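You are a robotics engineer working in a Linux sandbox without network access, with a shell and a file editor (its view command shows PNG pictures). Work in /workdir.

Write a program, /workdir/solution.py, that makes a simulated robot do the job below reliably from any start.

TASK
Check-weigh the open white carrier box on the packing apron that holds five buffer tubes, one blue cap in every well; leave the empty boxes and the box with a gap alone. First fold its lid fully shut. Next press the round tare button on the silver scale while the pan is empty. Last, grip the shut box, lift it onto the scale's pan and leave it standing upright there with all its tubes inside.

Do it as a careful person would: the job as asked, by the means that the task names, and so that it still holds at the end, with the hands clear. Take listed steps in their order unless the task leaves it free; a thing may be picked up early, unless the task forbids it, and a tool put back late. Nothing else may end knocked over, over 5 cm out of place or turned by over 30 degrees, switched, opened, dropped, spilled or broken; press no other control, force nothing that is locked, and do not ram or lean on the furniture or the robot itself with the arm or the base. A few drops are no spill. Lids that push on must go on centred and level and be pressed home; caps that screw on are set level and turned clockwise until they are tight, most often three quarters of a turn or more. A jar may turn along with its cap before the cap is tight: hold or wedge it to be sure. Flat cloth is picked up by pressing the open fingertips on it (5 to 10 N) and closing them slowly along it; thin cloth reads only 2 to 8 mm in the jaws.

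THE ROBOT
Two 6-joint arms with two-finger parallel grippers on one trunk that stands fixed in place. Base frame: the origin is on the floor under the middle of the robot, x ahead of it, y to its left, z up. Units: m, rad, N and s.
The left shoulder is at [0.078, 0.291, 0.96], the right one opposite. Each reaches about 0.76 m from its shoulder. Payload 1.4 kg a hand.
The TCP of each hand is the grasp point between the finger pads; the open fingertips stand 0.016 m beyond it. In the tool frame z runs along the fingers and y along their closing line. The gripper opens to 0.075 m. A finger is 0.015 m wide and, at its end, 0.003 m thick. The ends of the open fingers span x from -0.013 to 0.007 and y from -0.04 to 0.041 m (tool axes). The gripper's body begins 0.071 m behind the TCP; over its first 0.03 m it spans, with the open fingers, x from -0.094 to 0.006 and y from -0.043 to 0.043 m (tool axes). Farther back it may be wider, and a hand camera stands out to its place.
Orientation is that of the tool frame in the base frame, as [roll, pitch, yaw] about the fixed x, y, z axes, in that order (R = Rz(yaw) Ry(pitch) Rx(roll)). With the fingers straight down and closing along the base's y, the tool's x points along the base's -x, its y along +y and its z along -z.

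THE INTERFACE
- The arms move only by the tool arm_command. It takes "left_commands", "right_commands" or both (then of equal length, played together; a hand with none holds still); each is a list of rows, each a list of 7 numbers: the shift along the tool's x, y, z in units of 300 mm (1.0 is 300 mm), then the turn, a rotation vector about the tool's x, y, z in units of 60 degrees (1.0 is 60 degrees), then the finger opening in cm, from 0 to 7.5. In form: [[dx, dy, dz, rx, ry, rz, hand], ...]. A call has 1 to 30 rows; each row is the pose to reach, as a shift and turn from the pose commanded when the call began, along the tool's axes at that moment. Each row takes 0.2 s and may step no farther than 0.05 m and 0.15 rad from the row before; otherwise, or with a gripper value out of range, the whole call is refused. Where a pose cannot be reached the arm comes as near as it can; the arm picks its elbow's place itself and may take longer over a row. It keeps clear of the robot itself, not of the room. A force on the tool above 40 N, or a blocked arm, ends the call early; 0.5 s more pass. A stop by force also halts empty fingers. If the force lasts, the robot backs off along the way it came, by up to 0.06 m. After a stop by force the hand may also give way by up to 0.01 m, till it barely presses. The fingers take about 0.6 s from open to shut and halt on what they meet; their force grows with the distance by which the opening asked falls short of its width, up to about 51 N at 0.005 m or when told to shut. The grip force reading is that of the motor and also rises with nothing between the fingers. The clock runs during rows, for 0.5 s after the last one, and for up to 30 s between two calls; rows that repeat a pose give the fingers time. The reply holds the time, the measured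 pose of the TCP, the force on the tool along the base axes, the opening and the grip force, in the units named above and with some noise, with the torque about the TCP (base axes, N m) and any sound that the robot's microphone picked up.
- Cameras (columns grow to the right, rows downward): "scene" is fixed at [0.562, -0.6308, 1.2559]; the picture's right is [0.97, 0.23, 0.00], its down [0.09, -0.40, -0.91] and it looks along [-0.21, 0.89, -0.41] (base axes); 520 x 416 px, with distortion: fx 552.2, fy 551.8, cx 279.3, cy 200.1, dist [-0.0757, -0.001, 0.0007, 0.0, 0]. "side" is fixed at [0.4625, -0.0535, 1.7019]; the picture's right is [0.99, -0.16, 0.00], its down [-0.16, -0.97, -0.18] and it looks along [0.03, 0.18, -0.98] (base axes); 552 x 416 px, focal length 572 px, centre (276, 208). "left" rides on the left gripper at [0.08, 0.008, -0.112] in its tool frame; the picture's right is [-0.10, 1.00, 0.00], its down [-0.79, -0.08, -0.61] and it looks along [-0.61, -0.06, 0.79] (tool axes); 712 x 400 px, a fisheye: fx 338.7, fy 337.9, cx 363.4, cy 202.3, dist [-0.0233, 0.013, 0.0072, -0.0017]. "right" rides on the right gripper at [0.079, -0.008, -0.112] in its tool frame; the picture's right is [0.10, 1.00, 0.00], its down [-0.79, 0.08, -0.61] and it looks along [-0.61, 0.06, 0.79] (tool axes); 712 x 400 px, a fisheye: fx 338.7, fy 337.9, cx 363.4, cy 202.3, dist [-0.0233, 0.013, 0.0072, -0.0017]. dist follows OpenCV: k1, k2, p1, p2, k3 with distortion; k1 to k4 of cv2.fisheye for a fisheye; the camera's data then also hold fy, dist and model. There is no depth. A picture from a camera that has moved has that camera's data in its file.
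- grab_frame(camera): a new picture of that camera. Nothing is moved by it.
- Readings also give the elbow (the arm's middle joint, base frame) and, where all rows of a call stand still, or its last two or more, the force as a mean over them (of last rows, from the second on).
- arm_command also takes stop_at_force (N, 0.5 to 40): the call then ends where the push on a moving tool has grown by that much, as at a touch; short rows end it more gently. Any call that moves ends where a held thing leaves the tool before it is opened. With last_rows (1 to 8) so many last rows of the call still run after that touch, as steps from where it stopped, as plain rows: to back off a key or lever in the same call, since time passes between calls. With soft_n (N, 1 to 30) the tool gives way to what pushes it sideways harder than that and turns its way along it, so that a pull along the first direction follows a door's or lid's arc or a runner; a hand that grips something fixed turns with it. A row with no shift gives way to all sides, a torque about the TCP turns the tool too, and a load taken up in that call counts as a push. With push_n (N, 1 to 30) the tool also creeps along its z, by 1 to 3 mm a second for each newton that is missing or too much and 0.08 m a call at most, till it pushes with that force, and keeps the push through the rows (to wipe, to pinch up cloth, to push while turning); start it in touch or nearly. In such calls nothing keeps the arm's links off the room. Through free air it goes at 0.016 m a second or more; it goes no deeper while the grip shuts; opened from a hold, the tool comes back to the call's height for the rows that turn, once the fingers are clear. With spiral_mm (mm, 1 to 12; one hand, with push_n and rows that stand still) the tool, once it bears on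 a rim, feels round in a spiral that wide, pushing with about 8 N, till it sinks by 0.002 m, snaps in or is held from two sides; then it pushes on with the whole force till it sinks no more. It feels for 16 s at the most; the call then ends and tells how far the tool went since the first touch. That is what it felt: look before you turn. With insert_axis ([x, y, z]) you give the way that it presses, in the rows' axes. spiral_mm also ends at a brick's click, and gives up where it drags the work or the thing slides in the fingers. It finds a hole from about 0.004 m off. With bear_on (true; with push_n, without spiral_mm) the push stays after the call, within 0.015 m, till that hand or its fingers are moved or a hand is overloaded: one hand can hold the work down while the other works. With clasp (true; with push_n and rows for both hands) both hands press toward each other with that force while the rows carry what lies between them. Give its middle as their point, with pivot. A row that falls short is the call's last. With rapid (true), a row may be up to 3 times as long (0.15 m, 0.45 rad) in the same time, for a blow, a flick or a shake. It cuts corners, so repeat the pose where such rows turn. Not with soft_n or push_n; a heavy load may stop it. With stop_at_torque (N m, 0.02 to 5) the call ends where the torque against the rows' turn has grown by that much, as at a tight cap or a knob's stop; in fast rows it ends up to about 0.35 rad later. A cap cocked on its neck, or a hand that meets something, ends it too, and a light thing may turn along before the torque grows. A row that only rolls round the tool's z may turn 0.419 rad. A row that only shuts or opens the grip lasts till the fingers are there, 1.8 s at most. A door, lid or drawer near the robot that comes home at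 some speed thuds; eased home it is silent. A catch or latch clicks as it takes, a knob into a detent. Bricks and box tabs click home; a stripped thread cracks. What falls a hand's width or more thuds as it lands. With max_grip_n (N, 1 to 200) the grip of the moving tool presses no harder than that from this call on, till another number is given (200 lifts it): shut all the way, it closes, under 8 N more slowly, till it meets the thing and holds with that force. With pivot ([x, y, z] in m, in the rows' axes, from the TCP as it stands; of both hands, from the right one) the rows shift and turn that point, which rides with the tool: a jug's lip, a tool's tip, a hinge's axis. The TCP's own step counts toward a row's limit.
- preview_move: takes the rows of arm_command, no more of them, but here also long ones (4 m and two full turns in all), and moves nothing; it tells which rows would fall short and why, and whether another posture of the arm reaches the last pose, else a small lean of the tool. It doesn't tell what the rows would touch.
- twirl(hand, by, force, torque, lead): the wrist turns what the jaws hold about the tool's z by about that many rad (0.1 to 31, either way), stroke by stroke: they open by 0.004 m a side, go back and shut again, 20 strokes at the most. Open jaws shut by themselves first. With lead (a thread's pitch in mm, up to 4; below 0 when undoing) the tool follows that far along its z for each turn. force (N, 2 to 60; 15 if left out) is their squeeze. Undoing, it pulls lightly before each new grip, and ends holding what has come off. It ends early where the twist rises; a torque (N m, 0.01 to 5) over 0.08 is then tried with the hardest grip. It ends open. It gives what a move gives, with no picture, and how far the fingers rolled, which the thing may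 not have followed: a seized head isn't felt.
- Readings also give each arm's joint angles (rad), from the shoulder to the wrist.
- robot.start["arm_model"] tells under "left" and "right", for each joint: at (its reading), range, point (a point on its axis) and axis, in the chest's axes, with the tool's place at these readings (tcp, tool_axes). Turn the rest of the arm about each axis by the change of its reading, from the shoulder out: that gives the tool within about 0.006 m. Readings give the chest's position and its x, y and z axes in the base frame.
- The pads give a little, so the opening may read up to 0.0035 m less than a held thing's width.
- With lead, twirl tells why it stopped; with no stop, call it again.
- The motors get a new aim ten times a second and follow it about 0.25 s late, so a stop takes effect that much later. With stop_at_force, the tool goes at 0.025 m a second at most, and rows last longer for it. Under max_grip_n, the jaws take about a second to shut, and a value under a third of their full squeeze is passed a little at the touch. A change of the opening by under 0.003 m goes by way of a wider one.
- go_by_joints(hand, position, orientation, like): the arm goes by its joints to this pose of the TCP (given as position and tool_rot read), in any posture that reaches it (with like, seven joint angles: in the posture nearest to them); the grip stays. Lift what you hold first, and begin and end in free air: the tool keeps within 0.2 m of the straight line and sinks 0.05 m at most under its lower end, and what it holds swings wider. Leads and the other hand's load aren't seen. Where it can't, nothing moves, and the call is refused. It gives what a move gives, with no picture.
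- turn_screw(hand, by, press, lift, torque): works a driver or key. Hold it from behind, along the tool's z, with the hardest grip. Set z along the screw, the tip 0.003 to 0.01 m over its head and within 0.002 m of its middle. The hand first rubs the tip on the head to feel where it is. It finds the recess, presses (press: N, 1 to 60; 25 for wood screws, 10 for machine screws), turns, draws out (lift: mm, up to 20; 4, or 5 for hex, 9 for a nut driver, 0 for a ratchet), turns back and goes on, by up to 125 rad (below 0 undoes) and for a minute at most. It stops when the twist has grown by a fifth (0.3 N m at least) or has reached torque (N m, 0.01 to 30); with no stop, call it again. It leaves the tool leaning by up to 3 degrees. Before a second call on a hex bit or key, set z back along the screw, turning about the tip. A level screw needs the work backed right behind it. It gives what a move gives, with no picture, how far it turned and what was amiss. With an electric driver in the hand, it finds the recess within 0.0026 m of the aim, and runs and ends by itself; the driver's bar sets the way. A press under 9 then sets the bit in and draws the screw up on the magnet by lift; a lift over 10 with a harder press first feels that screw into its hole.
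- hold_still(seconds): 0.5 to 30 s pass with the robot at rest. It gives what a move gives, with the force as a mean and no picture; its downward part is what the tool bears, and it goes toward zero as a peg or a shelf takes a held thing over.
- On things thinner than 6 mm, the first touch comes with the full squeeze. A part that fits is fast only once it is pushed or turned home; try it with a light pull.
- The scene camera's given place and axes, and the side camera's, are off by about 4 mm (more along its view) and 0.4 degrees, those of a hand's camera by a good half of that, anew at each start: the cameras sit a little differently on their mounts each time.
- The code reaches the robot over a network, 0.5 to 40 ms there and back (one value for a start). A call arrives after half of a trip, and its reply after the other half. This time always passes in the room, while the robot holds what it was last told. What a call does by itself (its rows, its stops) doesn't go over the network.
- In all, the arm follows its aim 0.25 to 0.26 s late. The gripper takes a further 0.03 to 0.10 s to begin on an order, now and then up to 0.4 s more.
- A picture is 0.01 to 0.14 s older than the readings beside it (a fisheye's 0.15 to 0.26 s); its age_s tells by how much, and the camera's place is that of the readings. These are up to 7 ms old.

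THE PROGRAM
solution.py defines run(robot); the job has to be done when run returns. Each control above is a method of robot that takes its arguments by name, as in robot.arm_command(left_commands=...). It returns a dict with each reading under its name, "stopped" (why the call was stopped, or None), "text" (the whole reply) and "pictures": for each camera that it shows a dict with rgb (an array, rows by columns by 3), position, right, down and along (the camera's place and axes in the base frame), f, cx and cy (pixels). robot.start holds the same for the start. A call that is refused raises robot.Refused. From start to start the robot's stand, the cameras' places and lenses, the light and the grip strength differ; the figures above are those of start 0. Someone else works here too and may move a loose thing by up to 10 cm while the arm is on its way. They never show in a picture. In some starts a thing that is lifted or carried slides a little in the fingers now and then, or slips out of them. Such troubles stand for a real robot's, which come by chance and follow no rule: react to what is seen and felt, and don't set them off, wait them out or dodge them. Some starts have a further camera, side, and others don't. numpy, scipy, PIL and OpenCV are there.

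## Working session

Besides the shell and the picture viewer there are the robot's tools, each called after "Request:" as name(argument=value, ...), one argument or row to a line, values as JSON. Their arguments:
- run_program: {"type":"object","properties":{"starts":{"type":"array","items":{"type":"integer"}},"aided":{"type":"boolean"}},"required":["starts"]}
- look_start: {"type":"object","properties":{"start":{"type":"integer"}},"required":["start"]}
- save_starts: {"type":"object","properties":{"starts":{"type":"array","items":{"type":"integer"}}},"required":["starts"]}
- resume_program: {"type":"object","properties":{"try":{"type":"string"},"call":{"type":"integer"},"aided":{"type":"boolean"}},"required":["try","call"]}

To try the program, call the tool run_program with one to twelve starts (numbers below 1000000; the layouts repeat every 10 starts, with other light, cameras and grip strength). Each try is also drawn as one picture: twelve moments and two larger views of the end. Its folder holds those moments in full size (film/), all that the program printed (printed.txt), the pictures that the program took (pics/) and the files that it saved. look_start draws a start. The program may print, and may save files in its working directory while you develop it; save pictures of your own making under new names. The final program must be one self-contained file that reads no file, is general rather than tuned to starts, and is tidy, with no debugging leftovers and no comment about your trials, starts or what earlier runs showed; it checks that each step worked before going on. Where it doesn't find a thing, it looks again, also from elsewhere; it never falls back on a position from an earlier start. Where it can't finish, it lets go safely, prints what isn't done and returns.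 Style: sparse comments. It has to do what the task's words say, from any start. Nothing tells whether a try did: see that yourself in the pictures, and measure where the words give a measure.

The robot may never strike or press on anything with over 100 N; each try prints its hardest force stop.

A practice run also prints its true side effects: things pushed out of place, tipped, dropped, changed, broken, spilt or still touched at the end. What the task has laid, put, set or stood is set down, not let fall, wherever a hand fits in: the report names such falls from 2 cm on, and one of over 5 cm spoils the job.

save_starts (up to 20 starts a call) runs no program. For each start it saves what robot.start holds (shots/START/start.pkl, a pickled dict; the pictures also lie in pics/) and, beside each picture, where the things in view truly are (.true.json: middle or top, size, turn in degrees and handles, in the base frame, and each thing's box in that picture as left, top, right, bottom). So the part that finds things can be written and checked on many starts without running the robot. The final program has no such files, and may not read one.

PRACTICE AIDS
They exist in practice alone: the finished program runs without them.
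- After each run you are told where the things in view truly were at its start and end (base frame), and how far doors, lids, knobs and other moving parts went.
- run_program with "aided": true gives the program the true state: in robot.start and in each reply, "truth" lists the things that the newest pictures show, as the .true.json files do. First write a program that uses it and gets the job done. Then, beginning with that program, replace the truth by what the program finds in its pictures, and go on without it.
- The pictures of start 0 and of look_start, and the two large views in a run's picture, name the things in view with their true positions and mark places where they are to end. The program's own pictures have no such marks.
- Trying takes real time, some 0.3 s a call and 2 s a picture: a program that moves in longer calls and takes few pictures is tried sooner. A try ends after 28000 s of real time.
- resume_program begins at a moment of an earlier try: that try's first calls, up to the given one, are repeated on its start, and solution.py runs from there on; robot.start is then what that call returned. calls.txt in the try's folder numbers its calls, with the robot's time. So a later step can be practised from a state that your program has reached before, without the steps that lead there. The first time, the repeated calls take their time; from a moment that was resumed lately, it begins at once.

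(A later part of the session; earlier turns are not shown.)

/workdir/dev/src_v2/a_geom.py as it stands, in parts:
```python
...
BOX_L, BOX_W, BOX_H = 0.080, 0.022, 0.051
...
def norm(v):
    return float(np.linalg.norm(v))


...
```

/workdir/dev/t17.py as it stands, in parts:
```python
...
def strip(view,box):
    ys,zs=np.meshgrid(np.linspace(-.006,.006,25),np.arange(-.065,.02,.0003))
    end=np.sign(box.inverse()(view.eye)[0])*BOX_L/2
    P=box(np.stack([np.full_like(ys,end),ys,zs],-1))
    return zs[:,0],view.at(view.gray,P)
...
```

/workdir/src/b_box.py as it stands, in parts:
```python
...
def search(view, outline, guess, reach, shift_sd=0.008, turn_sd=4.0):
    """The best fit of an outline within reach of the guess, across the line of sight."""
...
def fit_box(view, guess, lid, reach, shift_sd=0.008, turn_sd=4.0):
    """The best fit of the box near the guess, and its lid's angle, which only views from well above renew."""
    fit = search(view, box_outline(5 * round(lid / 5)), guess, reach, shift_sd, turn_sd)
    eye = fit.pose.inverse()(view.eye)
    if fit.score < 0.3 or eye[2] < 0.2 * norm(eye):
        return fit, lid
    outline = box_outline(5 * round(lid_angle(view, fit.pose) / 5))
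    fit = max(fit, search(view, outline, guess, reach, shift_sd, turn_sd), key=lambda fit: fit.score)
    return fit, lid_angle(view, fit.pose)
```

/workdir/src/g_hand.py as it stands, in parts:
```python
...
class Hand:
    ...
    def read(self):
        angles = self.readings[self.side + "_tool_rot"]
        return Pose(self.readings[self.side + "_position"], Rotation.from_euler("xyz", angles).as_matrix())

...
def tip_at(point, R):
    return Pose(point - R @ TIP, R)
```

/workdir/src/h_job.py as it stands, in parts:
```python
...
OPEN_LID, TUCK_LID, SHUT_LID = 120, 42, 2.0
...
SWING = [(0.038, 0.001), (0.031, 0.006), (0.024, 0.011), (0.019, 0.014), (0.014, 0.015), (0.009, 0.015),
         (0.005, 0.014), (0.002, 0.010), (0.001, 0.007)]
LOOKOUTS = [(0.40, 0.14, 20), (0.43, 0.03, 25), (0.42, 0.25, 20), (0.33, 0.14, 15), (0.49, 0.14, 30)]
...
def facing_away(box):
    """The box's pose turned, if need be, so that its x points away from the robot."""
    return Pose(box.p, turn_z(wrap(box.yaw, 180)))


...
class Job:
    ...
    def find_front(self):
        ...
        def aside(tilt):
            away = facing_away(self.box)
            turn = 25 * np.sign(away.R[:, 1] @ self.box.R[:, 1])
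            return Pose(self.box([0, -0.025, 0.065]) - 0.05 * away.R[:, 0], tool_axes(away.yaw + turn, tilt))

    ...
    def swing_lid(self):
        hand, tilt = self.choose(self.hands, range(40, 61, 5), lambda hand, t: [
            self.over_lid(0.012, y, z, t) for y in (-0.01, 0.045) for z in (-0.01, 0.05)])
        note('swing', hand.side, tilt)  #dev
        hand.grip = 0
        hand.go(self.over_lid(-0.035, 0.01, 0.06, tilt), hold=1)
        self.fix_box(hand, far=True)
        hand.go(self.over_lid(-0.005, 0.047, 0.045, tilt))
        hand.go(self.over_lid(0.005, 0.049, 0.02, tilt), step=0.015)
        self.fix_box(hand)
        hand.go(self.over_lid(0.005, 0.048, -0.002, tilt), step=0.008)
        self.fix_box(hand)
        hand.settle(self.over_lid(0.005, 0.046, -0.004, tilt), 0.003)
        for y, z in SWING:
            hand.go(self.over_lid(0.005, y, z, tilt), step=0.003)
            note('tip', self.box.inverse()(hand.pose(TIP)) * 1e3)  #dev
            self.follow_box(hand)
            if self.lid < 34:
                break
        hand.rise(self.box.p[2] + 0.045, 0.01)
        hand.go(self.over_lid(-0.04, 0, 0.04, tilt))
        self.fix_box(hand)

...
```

Request:
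run_program(
  starts=[6,5,12,13,14,15,16,17],
  aided=true,
)

```text
start 6: the program ran to its end; ended at 157 s after 161 calls; force stops 0; side effects: none; picture: runs/014_start6/film.png
truly, at the start (base frame, m): box lid middle [0.6, 0.167, 0.883], turned to 120.0 degrees (shut 0.0, open 115.0); check scale tare button middle [0.512, -0.095, 0.839], slid to -0.0 (shut 0.0, open 0.002); carrier box middle [0.6, 0.15, 0.845], turned 0.0 degrees; check scale pan top [0.588, -0.05, 0.838], turned -90.0 degrees; packed small tube middle [0.57, 0.15, 0.845], turned 0.0 degrees; packed small tube middle [0.585, 0.15, 0.845], turned 37.0 degrees; check scale middle [0.57, -0.05, 0.829], turned -90.0 degrees; packed small tube middle [0.6, 0.15, 0.845], turned 74.0 degrees; packed small tube middle [0.615, 0.15, 0.845], turned 111.0 degrees; packed small tube middle [0.63, 0.15, 0.845], turned 148.0 degrees
truly, at the end (base frame, m): box lid middle [0.589, -0.051, 0.889], turned to -0.0 degrees (shut 0.0, open 115.0); check scale tare button middle [0.512, -0.095, 0.839], slid to -0.0 (shut 0.0, open 0.002); carrier box middle [0.591, -0.049, 0.863], turned -60.0 degrees; check scale pan top [0.588, -0.05, 0.838], turned -90.0 degrees; packed small tube middle [0.606, -0.076, 0.863], turned 85.0 degrees; packed small tube middle [0.598, -0.062, 0.863], turned 50.0 degrees; packed small tube middle [0.591, -0.049, 0.863], turned 15.0 degrees; check scale middle [0.57, -0.05, 0.829], turned -90.0 degrees; packed small tube middle [0.584, -0.036, 0.863], turned -24.0 degrees; packed small tube middle [0.576, -0.023, 0.863], turned -63.0 degrees; top drawer middle [0.542, 0.19, 0.655], slid to 0.0 (shut 0.0, open 0.34)
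truly, parts that move: box lid turns from 0 (shut) to 115 (open) degrees: 120 at the start, -0 to 120 on the way, -0 at the end; check scale tare button slides from 0 (shut) to 2 (open) mm: -0 at the start, -0 to 2 on the way, -0 at the end; box lid turns from 0 (shut) to 115 (open) degrees: 120 at the start, 114.1 to 120 on the way, 114.1 at the end; box lid turns from 0 (shut) to 115 (open) degrees: 120 at the start, 120 to 120 on the way, 120 at the end; top drawer slides from 0 (shut) to 340 (open) mm: 0 at the start, 0 to 0 on the way, 0 at the end; box lid turns from 0 (shut) to 115 (open) degrees: 120 at the start, 120 to 120 on the way, 120 at the end; box lid turns from 0 (shut) to 115 (open) degrees: 103.3 at the start, 16.7 to 103.3 on the way, 16.7 at the end; box lid turns from 0 (shut) to 115 (open) degrees: 13.7 at the start, 13.6 to 13.7 on the way, 13.6 at the end
Done: the shut box stands on the tared scale.

start 5: the program ran to its end; ended at 157 s after 161 calls; force stops 0; side effects: none; picture: runs/014_start5/film.png
truly, at the start (base frame, m): box lid middle [0.55, 0.117, 0.883], turned to 120.0 degrees (shut 0.0, open 115.0); check scale tare button middle [0.462, -0.145, 0.839], slid to -0.0 (shut 0.0, open 0.002); carrier box middle [0.55, 0.1, 0.845], turned 0.0 degrees; check scale pan top [0.538, -0.1, 0.838], turned -90.0 degrees; packed small tube middle [0.52, 0.1, 0.845], turned 0.0 degrees; packed small tube middle [0.535, 0.1, 0.845], turned 37.0 degrees; packed small tube middle [0.55, 0.1, 0.845], turned 74.0 degrees; check scale middle [0.52, -0.1, 0.829], turned -90.0 degrees; packed small tube middle [0.565, 0.1, 0.845], turned 111.0 degrees; packed small tube middle [0.58, 0.1, 0.845], turned 148.0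 degrees; top drawer middle [0.492, 0.14, 0.655], slid to 0.0 (shut 0.0, open 0.34); box lid middle [0.702, 0.147, 0.883], turned to 120.0 degrees (shut 0.0, open 115.0); loose small tube middle [0.64, -0.052, 0.826], turned 1.0 degrees; carrier box middle [0.685, 0.145, 0.845], turned -82.0 degrees
truly, at the end (base frame, m): box lid middle [0.54, -0.103, 0.889], turned to -0.0 degrees (shut 0.0, open 115.0); check scale tare button middle [0.462, -0.145, 0.839], slid to -0.0 (shut 0.0, open 0.002); carrier box middle [0.542, -0.102, 0.863], turned -61.0 degrees; check scale pan top [0.538, -0.1, 0.838], turned -90.0 degrees; packed small tube middle [0.549, -0.115, 0.863], turned 49.0 degrees; packed small tube middle [0.542, -0.102, 0.863], turned 12.0 degrees; packed small tube middle [0.556, -0.128, 0.863], turned 86.0 degrees; packed small tube middle [0.535, -0.088, 0.863], turned -27.0 degrees; packed small tube middle [0.527, -0.075, 0.863], turned -66.0 degrees; check scale middle [0.52, -0.1, 0.829], turned -90.0 degrees; racked small tube middle [0.675, -0.228, 0.846], turned -55.0 degrees; racked small tube middle [0.673, -0.202, 0.846], turned -78.0 degrees; racked small tube middle [0.672, -0.176, 0.846], turned -101.0 degrees; racked small tube middle [0.671, -0.15, 0.846], turned -124.0 degrees; racked small tube middle [0.669, -0.124, 0.846], turned -147.0 degrees; top drawer middle [0.492, 0.14, 0.655], slid to 0.0 (shut 0.0, open 0.34)
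truly, parts that move: box lid turns from 0 (shut) to 115 (open) degrees: 120 at the start, 33.9 to 120 on the way, 33.9 at the end; check scale tare button slides from 0 (shut) to 2 (open) mm: -0 at the start, -0 to 2 on the way, -0 at the end; top drawer slides from 0 (shut) to 340 (open) mm: 0 at the start, 0 to 0 on the way, 0 at the end; box lid turns from 0 (shut) to 115 (open) degrees: 120 at the start, 120 to 120 on the way, 120 at the end; box lid turns from 0 (shut) to 115 (open) degrees: 120 at the start, -0 to 120 on the way, -0 at the end; box lid turns from 0 (shut) to 115 (open) degrees: 120 at the start, 120 to 120 on the way, 120 at the end; box lid turns from 0 (shut) to 115 (open) degrees: 21.6 at the start, 21.5 to 21.6 on the way, 21.5 at the end; box lid turns from 0 (shut) to 115 (open) degrees: 21.5 at the start, 21.5 to 21.5 on the way, 21.5 at the end
Setback: the box began to tip
Done: the shut box stands on the tared scale.

start 12: the program ran to its end; ended at 156 s after 169 calls; force stops 0; side effects: none; picture: runs/014_start12/film.png
truly, at the start (base frame, m): box lid middle [0.55, 0.117, 0.883], turned to 120.0 degrees (shut 0.0, open 115.0); check scale tare button middle [0.462, -0.145, 0.839], slid to -0.0 (shut 0.0, open 0.002); carrier box middle [0.55, 0.1, 0.845], turned 0.0 degrees; check scale pan top [0.538, -0.1, 0.838], turned -90.0 degrees; check scale middle [0.52, -0.1, 0.829], turned -90.0 degrees; packed small tube middle [0.52, 0.1, 0.845], turned 0.0 degrees; packed small tube middle [0.535, 0.1, 0.845], turned 37.0 degrees; packed small tube middle [0.55, 0.1, 0.845], turned 74.0 degrees; packed small tube middle [0.565, 0.1, 0.845], turned 111.0 degrees; packed small tube middle [0.58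, 0.1, 0.845], turned 148.0 degrees; loose small tube middle [0.64, -0.052, 0.826], turned 1.0 degrees; racked small tube middle [0.669, -0.124, 0.846], turned -147.0 degrees; racked small tube middle [0.671, -0.15, 0.846], turned -124.0 degrees; racked small tube middle [0.672, -0.176, 0.846], turned -101.0 degrees; racked small tube middle [0.673, -0.202, 0.846], turned -78.0 degrees; top drawer middle [0.492, 0.14, 0.655], slid to 0.0 (shut 0.0, open 0.34)
truly, at the end (base frame, m): box lid middle [0.54, -0.103, 0.889], turned to -0.0 degrees (shut 0.0, open 115.0); check scale tare button middle [0.462, -0.145, 0.839], slid to -0.0 (shut 0.0, open 0.002); carrier box middle [0.542, -0.102, 0.863], turned -60.0 degrees; check scale pan top [0.538, -0.1, 0.838], turned -90.0 degrees; packed small tube middle [0.541, -0.102, 0.863], turned 13.0 degrees; packed small tube middle [0.549, -0.115, 0.863], turned 51.0 degrees; packed small tube middle [0.534, -0.089, 0.863], turned -23.0 degrees; packed small tube middle [0.556, -0.128, 0.863], turned 87.0 degrees; packed small tube middle [0.527, -0.075, 0.863], turned -60.0 degrees; check scale middle [0.52, -0.1, 0.829], turned -90.0 degrees; racked small tube middle [0.675, -0.228, 0.846], turned -55.0 degrees; racked small tube middle [0.673, -0.202, 0.846], turned -78.0 degrees; racked small tube middle [0.672, -0.176, 0.846], turned -101.0 degrees; racked small tube middle [0.671, -0.15, 0.846], turned -124.0 degrees; racked small tube middle [0.669, -0.124, 0.846], turned -147.0 degrees; loose small tube middle [0.64, -0.052, 0.826], turned 1.0 degrees
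truly, parts that move: box lid turns from 0 (shut) to 115 (open) degrees: 120 at the start, -0 to 120 on the way, -0 at the end; check scale tare button slides from 0 (shut) to 2 (open) mm: -0 at the start, -0 to 2 on the way, -0 at the end; top drawer slides from 0 (shut) to 340 (open) mm: 0 at the start, 0 to 0 on the way, 0 at the end; box lid turns from 0 (shut) to 115 (open) degrees: 120 at the start, 120 to 120 on the way, 120 at the end; box lid turns from 0 (shut) to 115 (open) degrees: 120 at the start, 120 to 120 on the way, 120 at the end; box lid turns from 0 (shut) to 115 (open) degrees: 120 at the start, 120 to 120 on the way, 120 at the end; box lid turns from 0 (shut) to 115 (open) degrees: 120 at the start, 120 to 120 on the way, 120 at the end; box lid turns from 0 (shut) to 115 (open) degrees: 101.3 at the start, 92 to 101.3 on the way, 92 at the end
Done: the shut box stands on the tared scale.

start 13: the program ran to its end; ended at 158 s after 167 calls; force stops 0; side effects: none; picture: runs/014_start13/film.png
truly, at the start (base frame, m): box lid middle [0.6, 0.167, 0.883], turned to 120.0 degrees (shut 0.0, open 115.0); check scale tare button middle [0.512, -0.095, 0.839], slid to -0.0 (shut 0.0, open 0.002); carrier box middle [0.6, 0.15, 0.845], turned 0.0 degrees; check scale pan top [0.588, -0.05, 0.838], turned -90.0 degrees; packed small tube middle [0.57, 0.15, 0.845], turned 0.0 degrees; packed small tube middle [0.585, 0.15, 0.845], turned 37.0 degrees; packed small tube middle [0.6, 0.15, 0.845], turned 74.0 degrees; check scale middle [0.57, -0.05, 0.829], turned -90.0 degrees; packed small tube middle [0.615, 0.15, 0.845], turned 111.0 degrees; packed small tube middle [0.63, 0.15, 0.845], turned 148.0 degrees
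truly, at the end (base frame, m): box lid middle [0.588, -0.05, 0.889], turned to -0.0 degrees (shut 0.0, open 115.0); check scale tare button middle [0.512, -0.095, 0.839], slid to -0.0 (shut 0.0, open 0.002); carrier box middle [0.59, -0.049, 0.863], turned -61.0 degrees; check scale pan top [0.588, -0.05, 0.838], turned -90.0 degrees; packed small tube middle [0.597, -0.062, 0.863], turned 47.0 degrees; packed small tube middle [0.604, -0.075, 0.863], turned 88.0 degrees; packed small tube middle [0.589, -0.049, 0.863], turned 14.0 degrees; packed small tube middle [0.583, -0.036, 0.863], turned -24.0 degrees; check scale middle [0.57, -0.05, 0.829], turned -90.0 degrees; packed small tube middle [0.574, -0.023, 0.863], turned -60.0 degrees; top drawer middle [0.542, 0.19, 0.655], slid to 0.0 (shut 0.0, open 0.34)
truly, parts that move: box lid turns from 0 (shut) to 115 (open) degrees: 120 at the start, -0 to 120 on the way, -0 at the end; check scale tare button slides from 0 (shut) to 2 (open) mm: -0 at the start, -0 to 2 on the way, -0 at the end; box lid turns from 0 (shut) to 115 (open) degrees: 120 at the start, 120 to 120 on the way, 120 at the end; box lid turns from 0 (shut) to 115 (open) degrees: 120 at the start, 120 to 120 on the way, 120 at the end; top drawer slides from 0 (shut) to 340 (open) mm: 0 at the start, 0 to 0 on the way, 0 at the end; box lid turns from 0 (shut) to 115 (open) degrees: 120 at the start, 120 to 120 on the way, 120 at the end; box lid turns from 0 (shut) to 115 (open) degrees: 116.7 at the start, 19.2 to 116.7 on the way, 19.2 at the end; box lid turns from 0 (shut) to 115 (open) degrees: 13.4 at the start, 13.4 to 13.4 on the way, 13.4 at the end
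Done: the shut box stands on the tared scale.

start 14: the program ran to its end; ended at 142 s after 155 calls; force stops 0; side effects: none; picture: runs/014_start14/film.png
truly, at the start (base frame, m): box lid middle [0.55, 0.067, 0.883], turned to 120.0 degrees (shut 0.0, open 115.0); check scale tare button middle [0.462, -0.195, 0.839], slid to -0.0 (shut 0.0, open 0.002); carrier box middle [0.55, 0.05, 0.845], turned 0.0 degrees; check scale pan top [0.538, -0.15, 0.838], turned -90.0 degrees; packed small tube middle [0.52, 0.05, 0.845], turned 0.0 degrees; check scale middle [0.52, -0.15, 0.829], turned -90.0 degrees; packed small tube middle [0.535, 0.05, 0.845], turned 37.0 degrees; packed small tube middle [0.55, 0.05, 0.845], turned 74.0 degrees; packed small tube middle [0.565, 0.05, 0.845], turned 111.0 degrees; packed small tube middle [0.58, 0.05, 0.845], turned 148.0 degrees; loose small tube middle [0.64, -0.102, 0.826], turned 1.0 degrees; top drawer middle [0.492, 0.09, 0.655], slid to 0.0 (shut 0.0, open 0.34)
truly, at the end (base frame, m): box lid middle [0.548, -0.146, 0.889], turned to -0.0 degrees (shut 0.0, open 115.0); check scale tare button middle [0.462, -0.195, 0.839], slid to -0.0 (shut 0.0, open 0.002); carrier box middle [0.546, -0.145, 0.863], turned 60.0 degrees; check scale pan top [0.538, -0.15, 0.838], turned -90.0 degrees; packed small tube middle [0.53, -0.171, 0.863], turned 60.0 degrees; packed small tube middle [0.538, -0.158, 0.863], turned 97.0 degrees; packed small tube middle [0.545, -0.145, 0.863], turned 134.0 degrees; check scale middle [0.52, -0.15, 0.829], turned -90.0 degrees; packed small tube middle [0.553, -0.132, 0.863], turned 171.0 degrees; packed small tube middle [0.56, -0.119, 0.863],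 turned -152.0 degrees; racked small tube middle [0.672, -0.226, 0.846], turned -101.0 degrees; racked small tube middle [0.671, -0.2, 0.846], turned -124.0 degrees; racked small tube middle [0.673, -0.252, 0.846], turned -78.0 degrees; racked small tube middle [0.669, -0.174, 0.846], turned -147.0 degrees; racked small tube middle [0.675, -0.278, 0.846], turned -55.0 degrees; loose small tube middle [0.64, -0.102, 0.826], turned 1.0 degrees
truly, parts that move: box lid turns from 0 (shut) to 115 (open) degrees: 120 at the start, -0 to 120 on the way, -0 at the end; check scale tare button slides from 0 (shut) to 2 (open) mm: -0 at the start, -0 to 2 on the way, -0 at the end; top drawer slides from 0 (shut) to 340 (open) mm: 0 at the start, 0 to 0 on the way, 0 at the end; box lid turns from 0 (shut) to 115 (open) degrees: 120 at the start, 20.1 to 120 on the way, 20.1 at the end; box lid turns from 0 (shut) to 115 (open) degrees: 120 at the start, 120 to 120 on the way, 120 at the end; check button slides from 0 (shut) to 4 (open) mm: -0 at the start, -0 to -0 on the way, -0 at the end; box lid turns from 0 (shut) to 115 (open) degrees: 120 at the start, 120 to 120 on the way, 120 at the end; box lid turns from 0 (shut) to 115 (open) degrees: 17.5 at the start, 17.4 to 17.5 on the way, 17.4 at the end
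Done: the shut box stands on the tared scale.

start 15: the program ran to its end; ended at 158 s after 161 calls; force stops 0; side effects: none; picture: runs/014_start15/film.png
truly, at the start (base frame, m): box lid middle [0.55, 0.117, 0.883], turned to 120.0 degrees (shut 0.0, open 115.0); check scale tare button middle [0.462, -0.145, 0.839], slid to -0.0 (shut 0.0, open 0.002); carrier box middle [0.55, 0.1, 0.845], turned 0.0 degrees; check scale pan top [0.538, -0.1, 0.838], turned -90.0 degrees; check scale middle [0.52, -0.1, 0.829], turned -90.0 degrees; packed small tube middle [0.52, 0.1, 0.845], turned 0.0 degrees; packed small tube middle [0.535, 0.1, 0.845], turned 37.0 degrees; packed small tube middle [0.55, 0.1, 0.845], turned 74.0 degrees; packed small tube middle [0.565, 0.1, 0.845], turned 111.0 degrees; packed small tube middle [0.58, 0.1, 0.845], turned 148.0 degrees; loose small tube middle [0.64, -0.052, 0.826], turned 1.0 degrees
truly, at the end (base frame, m): box lid middle [0.538, -0.1, 0.889], turned to -0.0 degrees (shut 0.0, open 115.0); check scale tare button middle [0.462, -0.145, 0.839], slid to -0.0 (shut 0.0, open 0.002); carrier box middle [0.539, -0.098, 0.863], turned -61.0 degrees; check scale pan top [0.538, -0.1, 0.838], turned -90.0 degrees; packed small tube middle [0.539, -0.099, 0.863], turned 14.0 degrees; packed small tube middle [0.531, -0.086, 0.863], turned -22.0 degrees; packed small tube middle [0.547, -0.112, 0.863], turned 49.0 degrees; packed small tube middle [0.555, -0.124, 0.863], turned 87.0 degrees; packed small tube middle [0.524, -0.072, 0.863], turned -59.0 degrees; check scale middle [0.52, -0.1, 0.829], turned -90.0 degrees; racked small tube middle [0.675, -0.228, 0.846], turned -55.0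 degrees; racked small tube middle [0.673, -0.202, 0.846], turned -78.0 degrees; racked small tube middle [0.672, -0.176, 0.846], turned -101.0 degrees; racked small tube middle [0.671, -0.15, 0.846], turned -124.0 degrees; racked small tube middle [0.669, -0.124, 0.846], turned -147.0 degrees; top drawer middle [0.492, 0.14, 0.655], slid to 0.0 (shut 0.0, open 0.34)
truly, parts that move: box lid turns from 0 (shut) to 115 (open) degrees: 120 at the start, -0 to 120 on the way, -0 at the end; check scale tare button slides from 0 (shut) to 2 (open) mm: -0 at the start, -0 to 2 on the way, -0 at the end; box lid turns from 0 (shut) to 115 (open) degrees: 120 at the start, 31 to 120 on the way, 31 at the end; box lid turns from 0 (shut) to 115 (open) degrees: 120 at the start, 120 to 120 on the way, 120 at the end; box lid turns from 0 (shut) to 115 (open) degrees: 120 at the start, 120 to 120 on the way, 120 at the end; top drawer slides from 0 (shut) to 340 (open) mm: 0 at the start, 0 to 0 on the way, 0 at the end; box lid turns from 0 (shut) to 115 (open) degrees: 52.8 at the start, 21.8 to 52.8 on the way, 21.8 at the end; box lid turns from 0 (shut) to 115 (open) degrees: 20.3 at the start, 20.3 to 20.3 on the way, 20.3 at the end
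Done: the shut box stands on the tared scale.

start 16: the program ran to its end; ended at 159 s after 155 calls; force stops 0; side effects: none; picture: runs/014_start16/film.png
truly, at the start (base frame, m): box lid middle [0.6, 0.167, 0.883], turned to 120.0 degrees (shut 0.0, open 115.0); check scale tare button middle [0.512, -0.095, 0.839], slid to -0.0 (shut 0.0, open 0.002); carrier box middle [0.6, 0.15, 0.845], turned 0.0 degrees; check scale pan top [0.588, -0.05, 0.838], turned -90.0 degrees; packed small tube middle [0.57, 0.15, 0.845], turned 0.0 degrees; packed small tube middle [0.585, 0.15, 0.845], turned 37.0 degrees; check scale middle [0.57, -0.05, 0.829], turned -90.0 degrees; packed small tube middle [0.6, 0.15, 0.845], turned 74.0 degrees; packed small tube middle [0.615, 0.15, 0.845], turned 111.0 degrees; packed small tube middle [0.63, 0.15, 0.845], turned 148.0 degrees
truly, at the end (base frame, m): box lid middle [0.588, -0.051, 0.889], turned to -0.0 degrees (shut 0.0, open 115.0); check scale tare button middle [0.512, -0.095, 0.839], slid to -0.0 (shut 0.0, open 0.002); carrier box middle [0.59, -0.05, 0.863], turned -60.0 degrees; check scale pan top [0.588, -0.05, 0.838], turned -90.0 degrees; packed small tube middle [0.605, -0.076, 0.863], turned 88.0 degrees; packed small tube middle [0.597, -0.063, 0.863], turned 51.0 degrees; packed small tube middle [0.59, -0.05, 0.863], turned 14.0 degrees; packed small tube middle [0.582, -0.037, 0.863], turned -23.0 degrees; check scale middle [0.57, -0.05, 0.829], turned -90.0 degrees; packed small tube middle [0.575, -0.024, 0.863], turned -60.0 degrees; top drawer middle [0.542, 0.19, 0.655], slid to 0.0 (shut 0.0, open 0.34)
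truly, parts that move: box lid turns from 0 (shut) to 115 (open) degrees: 120 at the start, -0 to 120 on the way, -0 at the end; check scale tare button slides from 0 (shut) to 2 (open) mm: -0 at the start, -0 to 2 on the way, -0 at the end; box lid turns from 0 (shut) to 115 (open) degrees: 120 at the start, 117.7 to 120 on the way, 117.7 at the end; box lid turns from 0 (shut) to 115 (open) degrees: 120 at the start, 120 to 120 on the way, 120 at the end; top drawer slides from 0 (shut) to 340 (open) mm: 0 at the start, 0 to 0 on the way, 0 at the end; box lid turns from 0 (shut) to 115 (open) degrees: 120 at the start, 120 to 120 on the way, 120 at the end; box lid turns from 0 (shut) to 115 (open) degrees: 115.5 at the start, 19 to 115.5 on the way, 19 at the end; box lid turns from 0 (shut) to 115 (open) degrees: 19.2 at the start, 19.2 to 19.2 on the way, 19.2 at the end
Setback: the box is not where it was
Done: the shut box stands on the tared scale.

start 17: the program ran to its end; ended at 192 s after 196 calls; force stops 0; side effects: none; picture: runs/014_start17/film.png
truly, at the start (base frame, m): box lid middle [0.55, 0.067, 0.883], turned to 120.0 degrees (shut 0.0, open 115.0); check scale tare button middle [0.462, -0.195, 0.839], slid to -0.0 (shut 0.0, open 0.002); carrier box middle [0.55, 0.05, 0.845], turned 0.0 degrees; check scale pan top [0.538, -0.15, 0.838], turned -90.0 degrees; check scale middle [0.52, -0.15, 0.829], turned -90.0 degrees; packed small tube middle [0.52, 0.05, 0.845], turned 0.0 degrees; packed small tube middle [0.535, 0.05, 0.845], turned 37.0 degrees; packed small tube middle [0.55, 0.05, 0.845], turned 74.0 degrees; packed small tube middle [0.565, 0.05, 0.845], turned 111.0 degrees; packed small tube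 middle [0.58, 0.05, 0.845], turned 148.0 degrees; loose small tube middle [0.64, -0.102, 0.826], turned 1.0 degrees; index button middle [0.696, 0.413, 0.895], slid to -0.0 (shut 0.0, open 0.004); reset button middle [0.696, 0.477, 0.895], slid to -0.0 (shut 0.0, open 0.004)
truly, at the end (base frame, m): box lid middle [0.542, -0.152, 0.889], turned to -0.0 degrees (shut 0.0, open 115.0); check scale tare button middle [0.462, -0.195, 0.839], slid to -0.0 (shut 0.0, open 0.002); carrier box middle [0.541, -0.151, 0.863], turned 60.0 degrees; check scale pan top [0.538, -0.15, 0.838], turned -90.0 degrees; packed small tube middle [0.524, -0.177, 0.863], turned 60.0 degrees; packed small tube middle [0.532, -0.164, 0.863], turned 98.0 degrees; packed small tube middle [0.54, -0.151, 0.863], turned 135.0 degrees; check scale middle [0.52, -0.15, 0.829], turned -90.0 degrees; packed small tube middle [0.547, -0.138, 0.863], turned 170.0 degrees; packed small tube middle [0.556, -0.125, 0.863], turned -157.0 degrees; racked small tube middle [0.672, -0.226, 0.846], turned -101.0 degrees; racked small tube middle [0.671, -0.2, 0.846], turned -124.0 degrees; racked small tube middle [0.673, -0.252, 0.846], turned -78.0 degrees; racked small tube middle [0.669, -0.174, 0.846], turned -147.0 degrees; racked small tube middle [0.675, -0.278, 0.846], turned -55.0 degrees; loose small tube middle [0.64, -0.102, 0.826], turned 1.0 degrees
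truly, parts that move: box lid turns from 0 (shut) to 115 (open) degrees: 120 at the start, -0 to 120 on the way, -0 at the end; check scale tare button slides from 0 (shut) to 2 (open) mm: -0 at the start, -0 to 2 on the way, -0 at the end; index button slides from 0 (shut) to 4 (open) mm: -0 at the start, -0 to -0 on the way, -0 at the end; reset button slides from 0 (shut) to 4 (open) mm: -0 at the start, -0 to -0 on the way, -0 at the end; box lid turns from 0 (shut) to 115 (open) degrees: 120 at the start, 120 to 120 on the way, 120 at the end; box lid turns from 0 (shut) to 115 (open) degrees: 120 at the start, 120 to 120 on the way, 120 at the end; check button slides from 0 (shut) to 4 (open) mm: -0 at the start, -0 to -0 on the way, -0 at the end; top drawer slides from 0 (shut) to 340 (open) mm: 0 at the start, 0 to 0 on the way, 0 at the end
Setback: the box slid in the fingers
Done: the shut box stands on the tared scale.
```

```bash
cd /workdir; sed -n '1,/SETBACK/p' runs/014_start5/notes.txt | tail -22; grep -A8 SETBACK runs/014_start5/notes.txt; echo; grep -B12 -A8 SETBACK runs/014_start16/notes.txt; echo; sed -n '/weigh/,$p' runs/014_start17/notes.txt | cut -c1-150
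```

```text
 10 box 0.74 lid 120 d [ 4.6  3.9 -1.7] [ 0.3 -0.7  0.3] | lid 120.0 [550 100 845] 0 0
 14 box 0.65 lid 120 d [-2.6 -1.1  2. ] [-0.3  1.1  0.3] | lid 120.0 [550 100 845] 0 0
 17 box 0.75 lid 120 d [ 1.2 -2.5 -0.8] [ 0.4 -0.4 -0.3] | lid 120.0 [550 100 845] 0 0
 19 tip [ 5.  38.4  1.3] 
 21 box 0.77 lid 120 d [-0.9 -0.9  0.3] [-0.   0.  -0.1] | lid 120.0 [550 100 845] 0 0
 22 tip [ 4.8 31.6  4.8] 
 24 box 0.78 lid 120 d [-0.4 -0.2  0. ] [ 1.4 -0.4 -0.3] | lid 117.2 [550 100 845] 0 0
 25 tip [ 4.5 23.7  9.9] 
 27 box 0.68 lid 100 d [-1.5 -1.1  0.6] [ 0.  -0.1 -0. ] | lid 101.1 [550 100 845] 0 0
 28 tip [ 5.5 18.8 13.3] 
 30 box 0.71 lid 90 d [-2.1 -0.1  0.9] [-0.1  0.1  0.2] | lid 90.0 [550 100 845] 0 0
 31 tip [ 4.9 14.5 15.3] 
 33 box 0.64 lid 80 d [-3.4 -0.1  1.6] [-0.3  0.3  0.4] | lid 81.0 [550 100 845] 0 0
 34 tip [ 4.8  8.8 15.9] 
 36 box 0.63 lid 70 d [-0.6  0.8  0.1] [-0.6 -0.5 -0. ] | lid 67.3 [550 100 845] 0 0
 37 tip [ 4.3  5.2 13.9] 
 39 box 0.64 lid 55 d [ 1.3  1.1 -1.4] [-0.6 -0.8 -0.4] | lid 51.1 [550 100 845] 0 0
 40 tip [ 6.8  1.9 11.4] 
 42 box 0.49 lid 41.5 d [10.2  3.8 -8.5] [-2.3 -0.5 -0.6] | lid 33.9 [550 100 845] 0 0
 43 tip [5.8 1.2 8. ] 
 45 box 0.45 lid 18.0 d [ 8.2  5.5 -5.5] [-8.4 -0.1  0.1] | lid 21.5 [550  99 846] 0 2
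 45 SETBACK the box began to tip 
 45 SETBACK the box began to tip 
 48 tuck left 30 
 51 box 0.63 lid 18.6 d [-3.3 -2.   0.4] [ 0.8 -0.   0.1] | lid 21.5 [550  99 845] 0 0
 54 box 0.63 lid 18.9 d [-4.   1.7  4.4] [-0.2  1.8  0.5] | lid 21.5 [550  99 845] 0 0
 56 push [-2.  -2.2 14.2] [ 0.5  1.  -7.3]  
 58 box 0.57 lid 19.6 d [ 1.6  0.1 -1.8] [ 2.  -0.3  0.1] | lid 21.5 [550  99 845] 0 0
 59 push [-1.  -4.2 10.6] [-0.5  1.1 -7.7]  
 61 box 0.67 lid 19.2 d [ 5.8 -1.4 -5. ] [-0.2 -2.  -0.3] | lid 21.5 [550  99 845] 0 0
 62 push [-0.6 -2.8  6.9] [-0.9  1.3 -8. ]  

 25 tip [ 4.8 24.9 10.3] 
 27 box 0.74 lid 120 d [ 4.5 -3.3 -0.9] [ 3.6 -1.2 -0.5] | lid 115.5 [600 149 845] 0 0
 28 tip [ 5.2 18.6 17.2] 
 30 box 0.73 lid 105 d [ 2.8 -2.7  0.5] [ 2.  -0.7 -0.2] | lid 104.1 [600 149 845] 0 0
 31 tip [ 4.4 13.9 16.8] 
 33 box 0.67 lid 90 d [ 2.2 -1.9  1.2] [ 2.2 -0.3 -0. ] | lid 87.1 [600 149 845] 0 0
 34 tip [ 5.3  9.7 16.9] 
 36 box 0.64 lid 80 d [ 2.4 -1.9  1.1] [ 2.  -0.3  0.1] | lid 76.9 [600 149 845] 0 0
 37 tip [ 5.4  4.9 16.1] 
 39 box 0.72 lid 60 d [ 2.4 -1.5  1.9] [ 1.9 -0.4  0. ] | lid 59.9 [600 149 845] 0 0
 40 tip [5.5 1.4 9. ] 
 42 box 0.30 lid 60 d [ 1.  -2.4  2.8] [ 1.9 -0.2  0.1] | lid 19.2 [600 149 845] 0 0
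 42 SETBACK the box is not where it was 
 47 box? 0.58 17.0 [5.2 5.3 5.3 5.7 5.5] [616 161 875][ 2 -3 -2] | lid 19.2 [600 149 845] 0 0
 47 tuck left 35 
 50 box 0.63 lid 16.5 d [-11.3  -3.8   2. ] [0.4 2.6 0.3] | lid 19.2 [600 149 845] 0 0
 53 box 0.58 lid 19.3 d [ 3.6 -0.1 -0.9] [ 1.6 -0.3  1.3] | lid 19.2 [600 149 845] 0 0
 56 push [-2.8 -1.9  9.5] [1.4 0.4 4.7]  
 58 box 0.59 lid 18.5 d [ 0.3 -1.5  0.3] [-1.4 -1.7 -0.6] | lid 19.2 [600 149 845] 0 0
 59 push [-1.8  0.9  7.8] [0.5 0.3 2.4]  
 61 box 0.63 lid 19.1 d [0.1 2.  0.4] [-1.2 -1.6 -0.6] | lid 19.2 [600 149 845] 0 0

103 weigh right 43 60 
106 scale 0.60 d [-4.9  1.8  5. ] [-0.  2.  0.] 
109 box 0.77 lid 0.00 d [ 6.6 18.7 -8.8] [ 3.1 -2.7 -5.5] | lid -0.0 [553  49 845] -1 0
112 box 0.65 lid 0.00 d [ 2.6  2.  -0.3] [-0.6 -0.3 -0.5] | lid -0.0 [553  49 845] -1 0
115 box 0.63 lid 2.0 d [ 1.3  1.6 -0.7] [ 0.2 -0.3  1.2] | lid -0.0 [553  49 845] -1 0
115 top 0.70 
118 box 0.67 lid 2.0 d [-1.  -0.5 -0.2] [ 0.4  0.1 -0.3] | lid -0.0 [553  49 845] -1 0
118 top -0.50 
121 gripped 21.5 13.3 
123 box 0.61 lid 2.0 d [ 2.1 -1.1  0.6] [-0.5 -0.4  0.5] | lid -0.0 [553  47 846] -1 1
123 top 0.70 
126 held 21.5 -0.20 [-18.6   0.3 -17.4] [557  51 890][ 0  0 -4] | lid -0.0 [553  47 859] -1 1
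129 held 21.5 -0.20 [-18.5   0.3 -17.2] [552  12 888][0 0 8] | lid -0.0 [548   7 857] 12 1
132 held 21.5 -14.0 [-18.3   0.3 -17.1] [550 -30 890][ 0  0 20] | lid -0.0 [546 -35 854] 23 10
133 down [-1.2 -0.6  3.3] [ 3.9  1.1 14.1] 
135 held 21.5 -0.20 [-8.8  0.4 -6.9] [549 -30 880][ 0  0 20] | lid -0.0 [546 -37 858] 23 10
136 down [ 0.6 -0.6 -2.5] [-1.6 -0.6 -4.1] 
137 down [ 0.3 -0.3 -2.8] [-2.   0.3 -5.7] 
139  | lid -0.0 [547 -37 853] 24 10
142 SETBACK the box slid in the fingers 
145 weigh right 35 60 
148 scale 0.55 d [-4.5 -3.5  3.4] [-2.8  2.5 -0.3] 
151 box 0.88 lid 0.00 d [ 0.5 -3.8 -0.9] [ 1.2 -2.5  0.2] | lid -0.0 [550 -36 845] 24 0
154 box 0.83 lid 0.00 d [0.7 0.5 0.4] [0.3 0.3 0. ] | lid -0.0 [550 -36 845] 24 0
157 box 0.86 lid 0.00 d [ 0.4  1.2 -0.6] [-0.1 -0.1  0. ] | lid -0.0 [550 -36 845] 24 0
157 top 0.40 
160 box 0.40 lid 10.2 d [-0.8 -0.2  0.8] [ 0.1 -1.9 -1.7] | lid -0.0 [550 -36 845] 24 0
160 top 0.10 
165 gripped 21.5 12.1 
167 box 0.53 lid 10.2 d [3.4 0.1 0.1] [ 0.1  0.8 -0.4] | lid -0.0 [551 -37 846] 24 0
167 top -2.0 
170 held 21.5 0.70 [-12.1  -0.5 -13.2] [552 -33 903][ 0  1 21] | lid -0.0 [551 -37 874] 24 1
173 held 21.5 -0.20 [-12.5  -0.5 -13.8] [545 -90 905][ 0  0 38] | lid -0.0 [544 -93 877] 41 1
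177 held 21.5 -0.20 [-12.4  -0.5 -13.6] [ 540 -149  906][ 0  0 56] | lid -0.0 [ 540 -151  881] 59 2
179 scale 0.67 d [-2.1 -4.   4.5] [-1.8  1.8  0.4] 
182 scale 0.69 d [-0.7  1.5 -0.2] [-0.4 -0.1  0.3] 
183 down [-0.8 -0.6  4.9] [-0.5  0.8 -4.6] 
185 held 21.5 0.10 [-12.3  -0.5 -13.4] [ 536 -149  893][ 0  0 57] | lid -0.0 [ 537 -153  869] 60 1
186 down [-0.2  0.7  0. ] [-1.6 -0.1 -6.9] 
187 down [ 2.5  1.1 -0.3] [ -4.5  -1.6 -10.4] 
189  | lid -0.0 [ 541 -151  863] 60 0
195 box 0.85 lid 0.00 d [-7.2 -9.   4.2] [-1.  -0.  -0.8] | lid -0.0 [ 541 -151  863] 60 0
195 scale 0.71 d [ 4.2 -8.3  2.8] [ 0.2  0.9 -1. ] 
195 check [1.  0.6 0. ] 2.4 1.9 
```

```bash
cd /workdir && cat > dev/summ.py <<'E'
import sys,glob,re
for d in sorted(glob.glob(f'/workdir/runs/{sys.argv[1]}_start*'),key=lambda s:int(s.split('start')[1])):
    N=open(d+'/notes.txt').read().split('\n'); ph='find'; m={}; out=[]; ltilt=0; slides=[]
    for l in N:
        w=l.split()
        if len(w)<2: continue
        if w[1] in('front','swing','tuck','tare','weigh'): ph=w[1]; out.append(w[1][:2]+w[2][0].upper()+(w[3] if w[1]!='front' else '/'+w[4][:3]))
        if w[1] in('box','scale'): m[ph[:2]+w[1][0]]=min(m.get(ph[:2]+w[1][0],1),float(w[2]))
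        if w[1]=='box?': out.append('b?'+w[2][1:])
        if w[1]=='scale?': out.append('s?'+w[2][2:])
        if w[1]=='SETBACK': out.append('!!'+w[0]+':'+' '.join(w[2:9]))
        if w[1]=='held' and abs(float(w[3]))>2.5: out.append('slide'+w[3])
        if '|' in l and ph in('swing','tuck'): ltilt=max(ltilt,float(w[-1]))
        if w[1]=='check': out.append('chk'+re.sub(r'\s+',',',l.split('[')[1].split(']')[0].strip()))
    print(d.split('/')[-1][4:],' '.join(out),'| tilt',ltilt,' '.join(f'{k}{v*100:.0f}' for k,v in m.items() if v<.53))
E
python dev/summ.py 014; python - <<'E'
import glob,re
rows=[]
for f in glob.glob('/workdir/runs/01[14]_*/notes.txt'):
    ph=''
    for l in open(f):
        w=l.split()
        if len(w)>1 and w[1] in('front','swing','tuck','tare','weigh'): ph=w[1]
        m=re.search(r'box (\S+) lid (\S+) .*\| lid (\S+) ',l)
        if m and m[3]!='?' and float(m[3])<16: rows.append((ph,float(m[3]),float(m[2]),f.split('/')[-2],w[0]))
for ph in('tuck','weigh'):
    print(ph,'shut:',sorted(r[2] for r in rows if r[0]==ph and r[1]<.3 and r[2]>.5),'of',sum(r[0]==ph and r[1]<.3 for r in rows))
print(sorted((r[1],r[2]) for r in rows if r[1]>=.3))
E
```

```text
start5 b?.80 frL/5.8 swL40 !!45:the box began to tip tuL30 s?.71 taR10 weL47 chk5.3,-4.7,0. | tilt 2.0 swb45
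start6 b?.74 frL/5.4 swL40 tuL35 s?.42 s?.56 taR20 weL51 chk3.8,-1.9,0. | tilt 0 swb43 web48
start12 b?.82 frL/6.6 swL40 tuL30 s?.61 taR10 weL47 chk4.8,-3.7,0. | tilt 6.0 swb50
start13 b?.67 frL/7.8 swL40 tuL35 s?.61 taR20 weL51 chk3.7,-2.2,0. | tilt 0 
start14 b?.74 frL/5.1 swL45 tuL35 s?.65 taR10 weR43 chk6.8,5.2,0. | tilt 0 swb35 web47
start15 b?.79 frL/6.1 swL40 tuL30 s?.58 taR10 weL47 chk2.5,-1.8,0. | tilt 0 
start16 b?.68 frL/5.2 swL40 !!42:the box is not where it was b?.58 tuL35 s?.60 taR20 weL51 chk3.3,-3.7,0. | tilt 0 swb30
start17 b?.72 b?.20 b?.08 b?.68 frL/5.3 swL45 tuL35 s?.74 taR10 weR43 slide-14.0 !!142:the box slid in the fingers weR35 chk1.,0.6,0. | tilt 0 web40
tuck shut: [] of 21
weigh shut: [2.0, 2.0, 2.0, 2.1, 2.1, 2.1, 2.1, 2.1, 2.1, 2.1, 2.1, 10.2, 10.2] of 91
[(0.5, 0.0), (0.5, 0.0), (0.8, 0.0), (0.9, 0.0), (1.0, 0.0), (4.2, 4.6), (4.8, 4.8), (5.4, 5.1), (7.9, 8.2), (8.6, 8.6), (8.7, 7.5), (8.7, 8.6), (9.6, 8.1), (9.8, 9.6), (10.1, 10.2), (10.8, 11.5), (11.0, 11.9), (11.3, 10.9), (12.2, 12.7), (13.4, 12.7), (13.4, 13.1), (13.6, 13.8), (14.8, 15.3), (15.7, 16.0)]
```

```bash
cd /workdir && head -5 runs/014_start17/notes.txt; echo; sed -n '/swing/,/tare/p' runs/014_start12/notes.txt | cut -c1-130; echo;  sed -n '/swing/,/tuck/p' runs/014_start14/notes.txt | tail -9| cut -c1-130
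```

```text
  4 box? 0.72 115 [22.5 22.5  8.  10.8  9.3] [573  36 895][-4 -6  2] | lid 120.0 [550  50 845] 0 0
  4 box? 0.20 120 [ -6.9  -6.3  -5.9  -5.5 -12.9] [613 -10 864][  0  -1 150] | lid 120.0 [550  50 845] 0 0
  4 box? 0.08 120 [-1.6 -1.7 -0.6 -0.   0. ] [581 -60 873][  0   1 128] | lid 120.0 [550  50 845] 0 0
  7 box? 0.68 120 [22.5 22.4 22.5 22.3 22.3] [570  27 886][-5 -7  2] | lid 120.0 [550  50 845] 0 0
 10 box 0.74 lid 115 d [-3.9 -4.8 13.7] [-0.4  0.7 -0.3] | lid 120.0 [550  50 845] 0 0

  7 swing left 40 
 10 box 0.76 lid 120 d [ 3.8  2.4 -1.9] [ 0.5 -0.5  0.1] | lid 120.0 [550 100 845] 0 0
 14 box 0.67 lid 120 d [-2.1 -1.2  2. ] [-1.   0.7  0.2] | lid 120.0 [550 100 845] 0 0
 17 box 0.74 lid 120 d [ 0.3 -0.9 -0.4] [ 0.9 -0.   0.1] | lid 120.0 [550 100 845] 0 0
 19 tip [ 4.  36.4  0.2] 
 21 box 0.77 lid 120 d [-0.6 -1.7  0.3] [ 0.  -0.1 -0.2] | lid 120.0 [550 100 845] 0 0
 22 tip [ 4.9 31.5  6.3] 
 24 box 0.78 lid 120 d [-0.7 -0.1  0.2] [-0.3 -0.2 -0.4] | lid 120.0 [550 100 845] 0 0
 25 tip [ 4.5 23.5 11.7] 
 27 box 0.70 lid 100 d [-0.8 -0.1  0.9] [ 0.1  0.  -0.4] | lid 101.2 [550 100 845] 0 0
 28 tip [ 5.1 19.  14.5] 
 30 box 0.65 lid 50 d [-0.3 -0.1  0.1] [ 0.  -0.3 -0.6] | lid 92.0 [550 100 845] 0 0
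 31 tip [ 4.6 14.4 15.2] 
 33 box 0.67 lid 80 d [ 0.3  0.8 -0.1] [-0.4 -0.4 -0.6] | lid 80.6 [550  99 845] 0 0
 34 tip [ 4.5  9.5 15.7] 
 36 box 0.71 lid 70 d [ 0.2  0.1 -0.1] [-0.5 -0.4 -0.7] | lid 70.5 [550  99 845] 0 0
 37 tip [ 6.3  4.3 15.5] 
 39 box 0.65 lid 55 d [ 1.1  1.1 -0.4] [-0.4 -0.6 -1. ] | lid 52.6 [551  99 845] 0 0
 40 tip [ 5.6  2.5 11. ] 
 42 box 0.59 lid 38.2 d [ 1.2 -0.  -0.4] [-0.3 -0.5 -0.9] | lid 37.6 [551  99 845] 0 0
 43 tip [6.6 1.  7.3] 
 45 box 0.50 lid 18.5 d [ 8.6  1.7 -3.1] [-1.6 -2.6 -1.6] | lid 21.1 [551  97 846] 0 6
 49 box 0.74 lid 19.2 d [-2.3 -0.5  2.7] [-0.2 -0.4 -0.6] | lid 21.0 [551  99 845] 0 0
 49 tuck left 30 
 52 box 0.57 lid 18.8 d [-3.9  1.2  4.6] [ 2.1 -1.3  0.6] | lid 21.0 [551  99 845] 0 0
 55 box 0.54 lid 21.6 d [1.9 0.4 0.5] [-0.1 -1.1 -0.1] | lid 21.0 [551  99 845] 0 0
 58 push [-1.8 -1.6 13.6] [0.4 0.6 5.4]  
 60 box 0.66 lid 20.6 d [ 2.6 -1.6 -3. ] [-1.8  0.1 -0.5] | lid 21.0 [551  99 845] 0 0
 61 push [-2.7  2.2 10. ] [ 1.3 -0.   5. ]  
 63 box 0.71 lid 20.6 d [ 3.2  1.8 -3.2] [-1.9  0.3 -0.5] | lid 21.0 [551  99 845] 0 0
 64 push [-2.5  1.5  7.2] [1.1 0.5 3.8]  
 66 box 0.74 lid 21.1 d [ 3.4  1.7 -4.1] [-1.8  1.  -0.5] | lid 21.0 [551  99 845] 0 0
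 67 push [-1.6  1.4  4.1] [0.3 0.5 2.9]  
 69 box 0.71 lid 21.1 d [ 3.5  1.8 -3.1] [-1.8 -0.1 -0.6] | lid 21.0 [551  99 845] 0 0
 70 push [-1.1  0.8  2.4] [-0.1  0.8  0.6]  
 72 box 0.70 lid 19.1 d [ 3.3  1.3 -2.2] [-1.6 -1.1 -0.7] | lid 18.4 [551  99 845] 0 0
 73 push [0.1 0.5 0.3] [-1.2  1.1 -1.3]  
 75 box 0.74 lid 11.5 d [ 5.4  1.8 -3.3] [-1.6 -0.1 -0.7] | lid 10.8 [552  99 845] 0 0
 76 push [ 0.5 -0.3 -1.2] [-1.5  1.6 -3.8]  
 78 box 0.75 lid 5.1 d [ 5.9  1.7 -3.9] [-1.6  0.7 -0.7] | lid 5.4 [553  99 845] 0 0
 79 push [ 1.7 -0.4 -2.8] [-2.7  1.3 -6.2] thud 
 81 box 0.72 lid 0.00 d [ 7.2  1.  -4.1] [-1.3  1.1 -0.7] | lid -0.0 [554  99 845] 0 0
 82 push [ 7.3 -3.1 -3.4] [ -7.8   4.  -13.5] 
 86 box 0.82 lid 0.00 d [ 3.   0.7 -6.1] [-1.5  2.7 -0.6] | lid -0.0 [553 100 845] -1 0
 91 scale? (0.61 [ 512 -113  829][-3  2 -1]) 
 91 tare right 10 

 33 box 0.66 lid 85 d [ 0.1  0.8 -0.3] [-0.3 -0.7 -0.8] | lid 81.1 [550  50 845] 0 0
 34 tip [ 4.2  8.5 13.2] 
 36 box 0.65 lid 65 d [-2.5 -0.4  1.1] [ 0.  -0.4 -0.7] | lid 63.6 [550  50 845] 0 0
 37 tip [ 4.1  6.7 13. ] 
 39 box 0.55 lid 55 d [-4.  -0.6  1.8] [ 0.5  0.  -0.6] | lid 52.5 [550  50 845] 0 0
 40 tip [4.7 1.4 9.2] 
 42 box 0.35 lid 23.0 d [-3.2  0.   2.2] [-0.5 -0.7 -0.6] | lid 22.5 [550  50 845] 0 0
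 46 box 0.68 lid 20.6 d [-2.1 -0.5  2.9] [-0.7 -1.1 -0.7] | lid 22.3 [550  50 845] 0 0
 46 tuck left 35 
```

```bash
cd /workdir && python - <<'E'
p='src/b_box.py'; s=open(p).read()
s=s.replace("if fit.score < 0.3 or eye[2] < 0.2 * norm(eye):","if eye[2] < 0.25 * norm(eye):")
open(p,'w').write(s)
p='src/h_job.py'; s=open(p).read()
s=s.replace("(0.005, 0.014), (0.002, 0.010), (0.001, 0.007)]","(0.006, 0.014), (0.004, 0.012), (0.002, 0.010), (0.001, 0.008)]")
s=s.replace("if self.lid < 34:","if self.lid < TUCK_LID - 3:")
s=s.replace("""            away = facing_away(self.box)
            return tip_at(self.box([0, -0.002, z]) + x""","""            away, y = facing_away(self.box), BOX_W / 2 - 0.014 * np.cos(np.radians(self.lid))
            return tip_at(self.box([0, y, z]) + x""")
open(p,'w').write(s)
E
dev/build.sh
```

```text
(no output)
```

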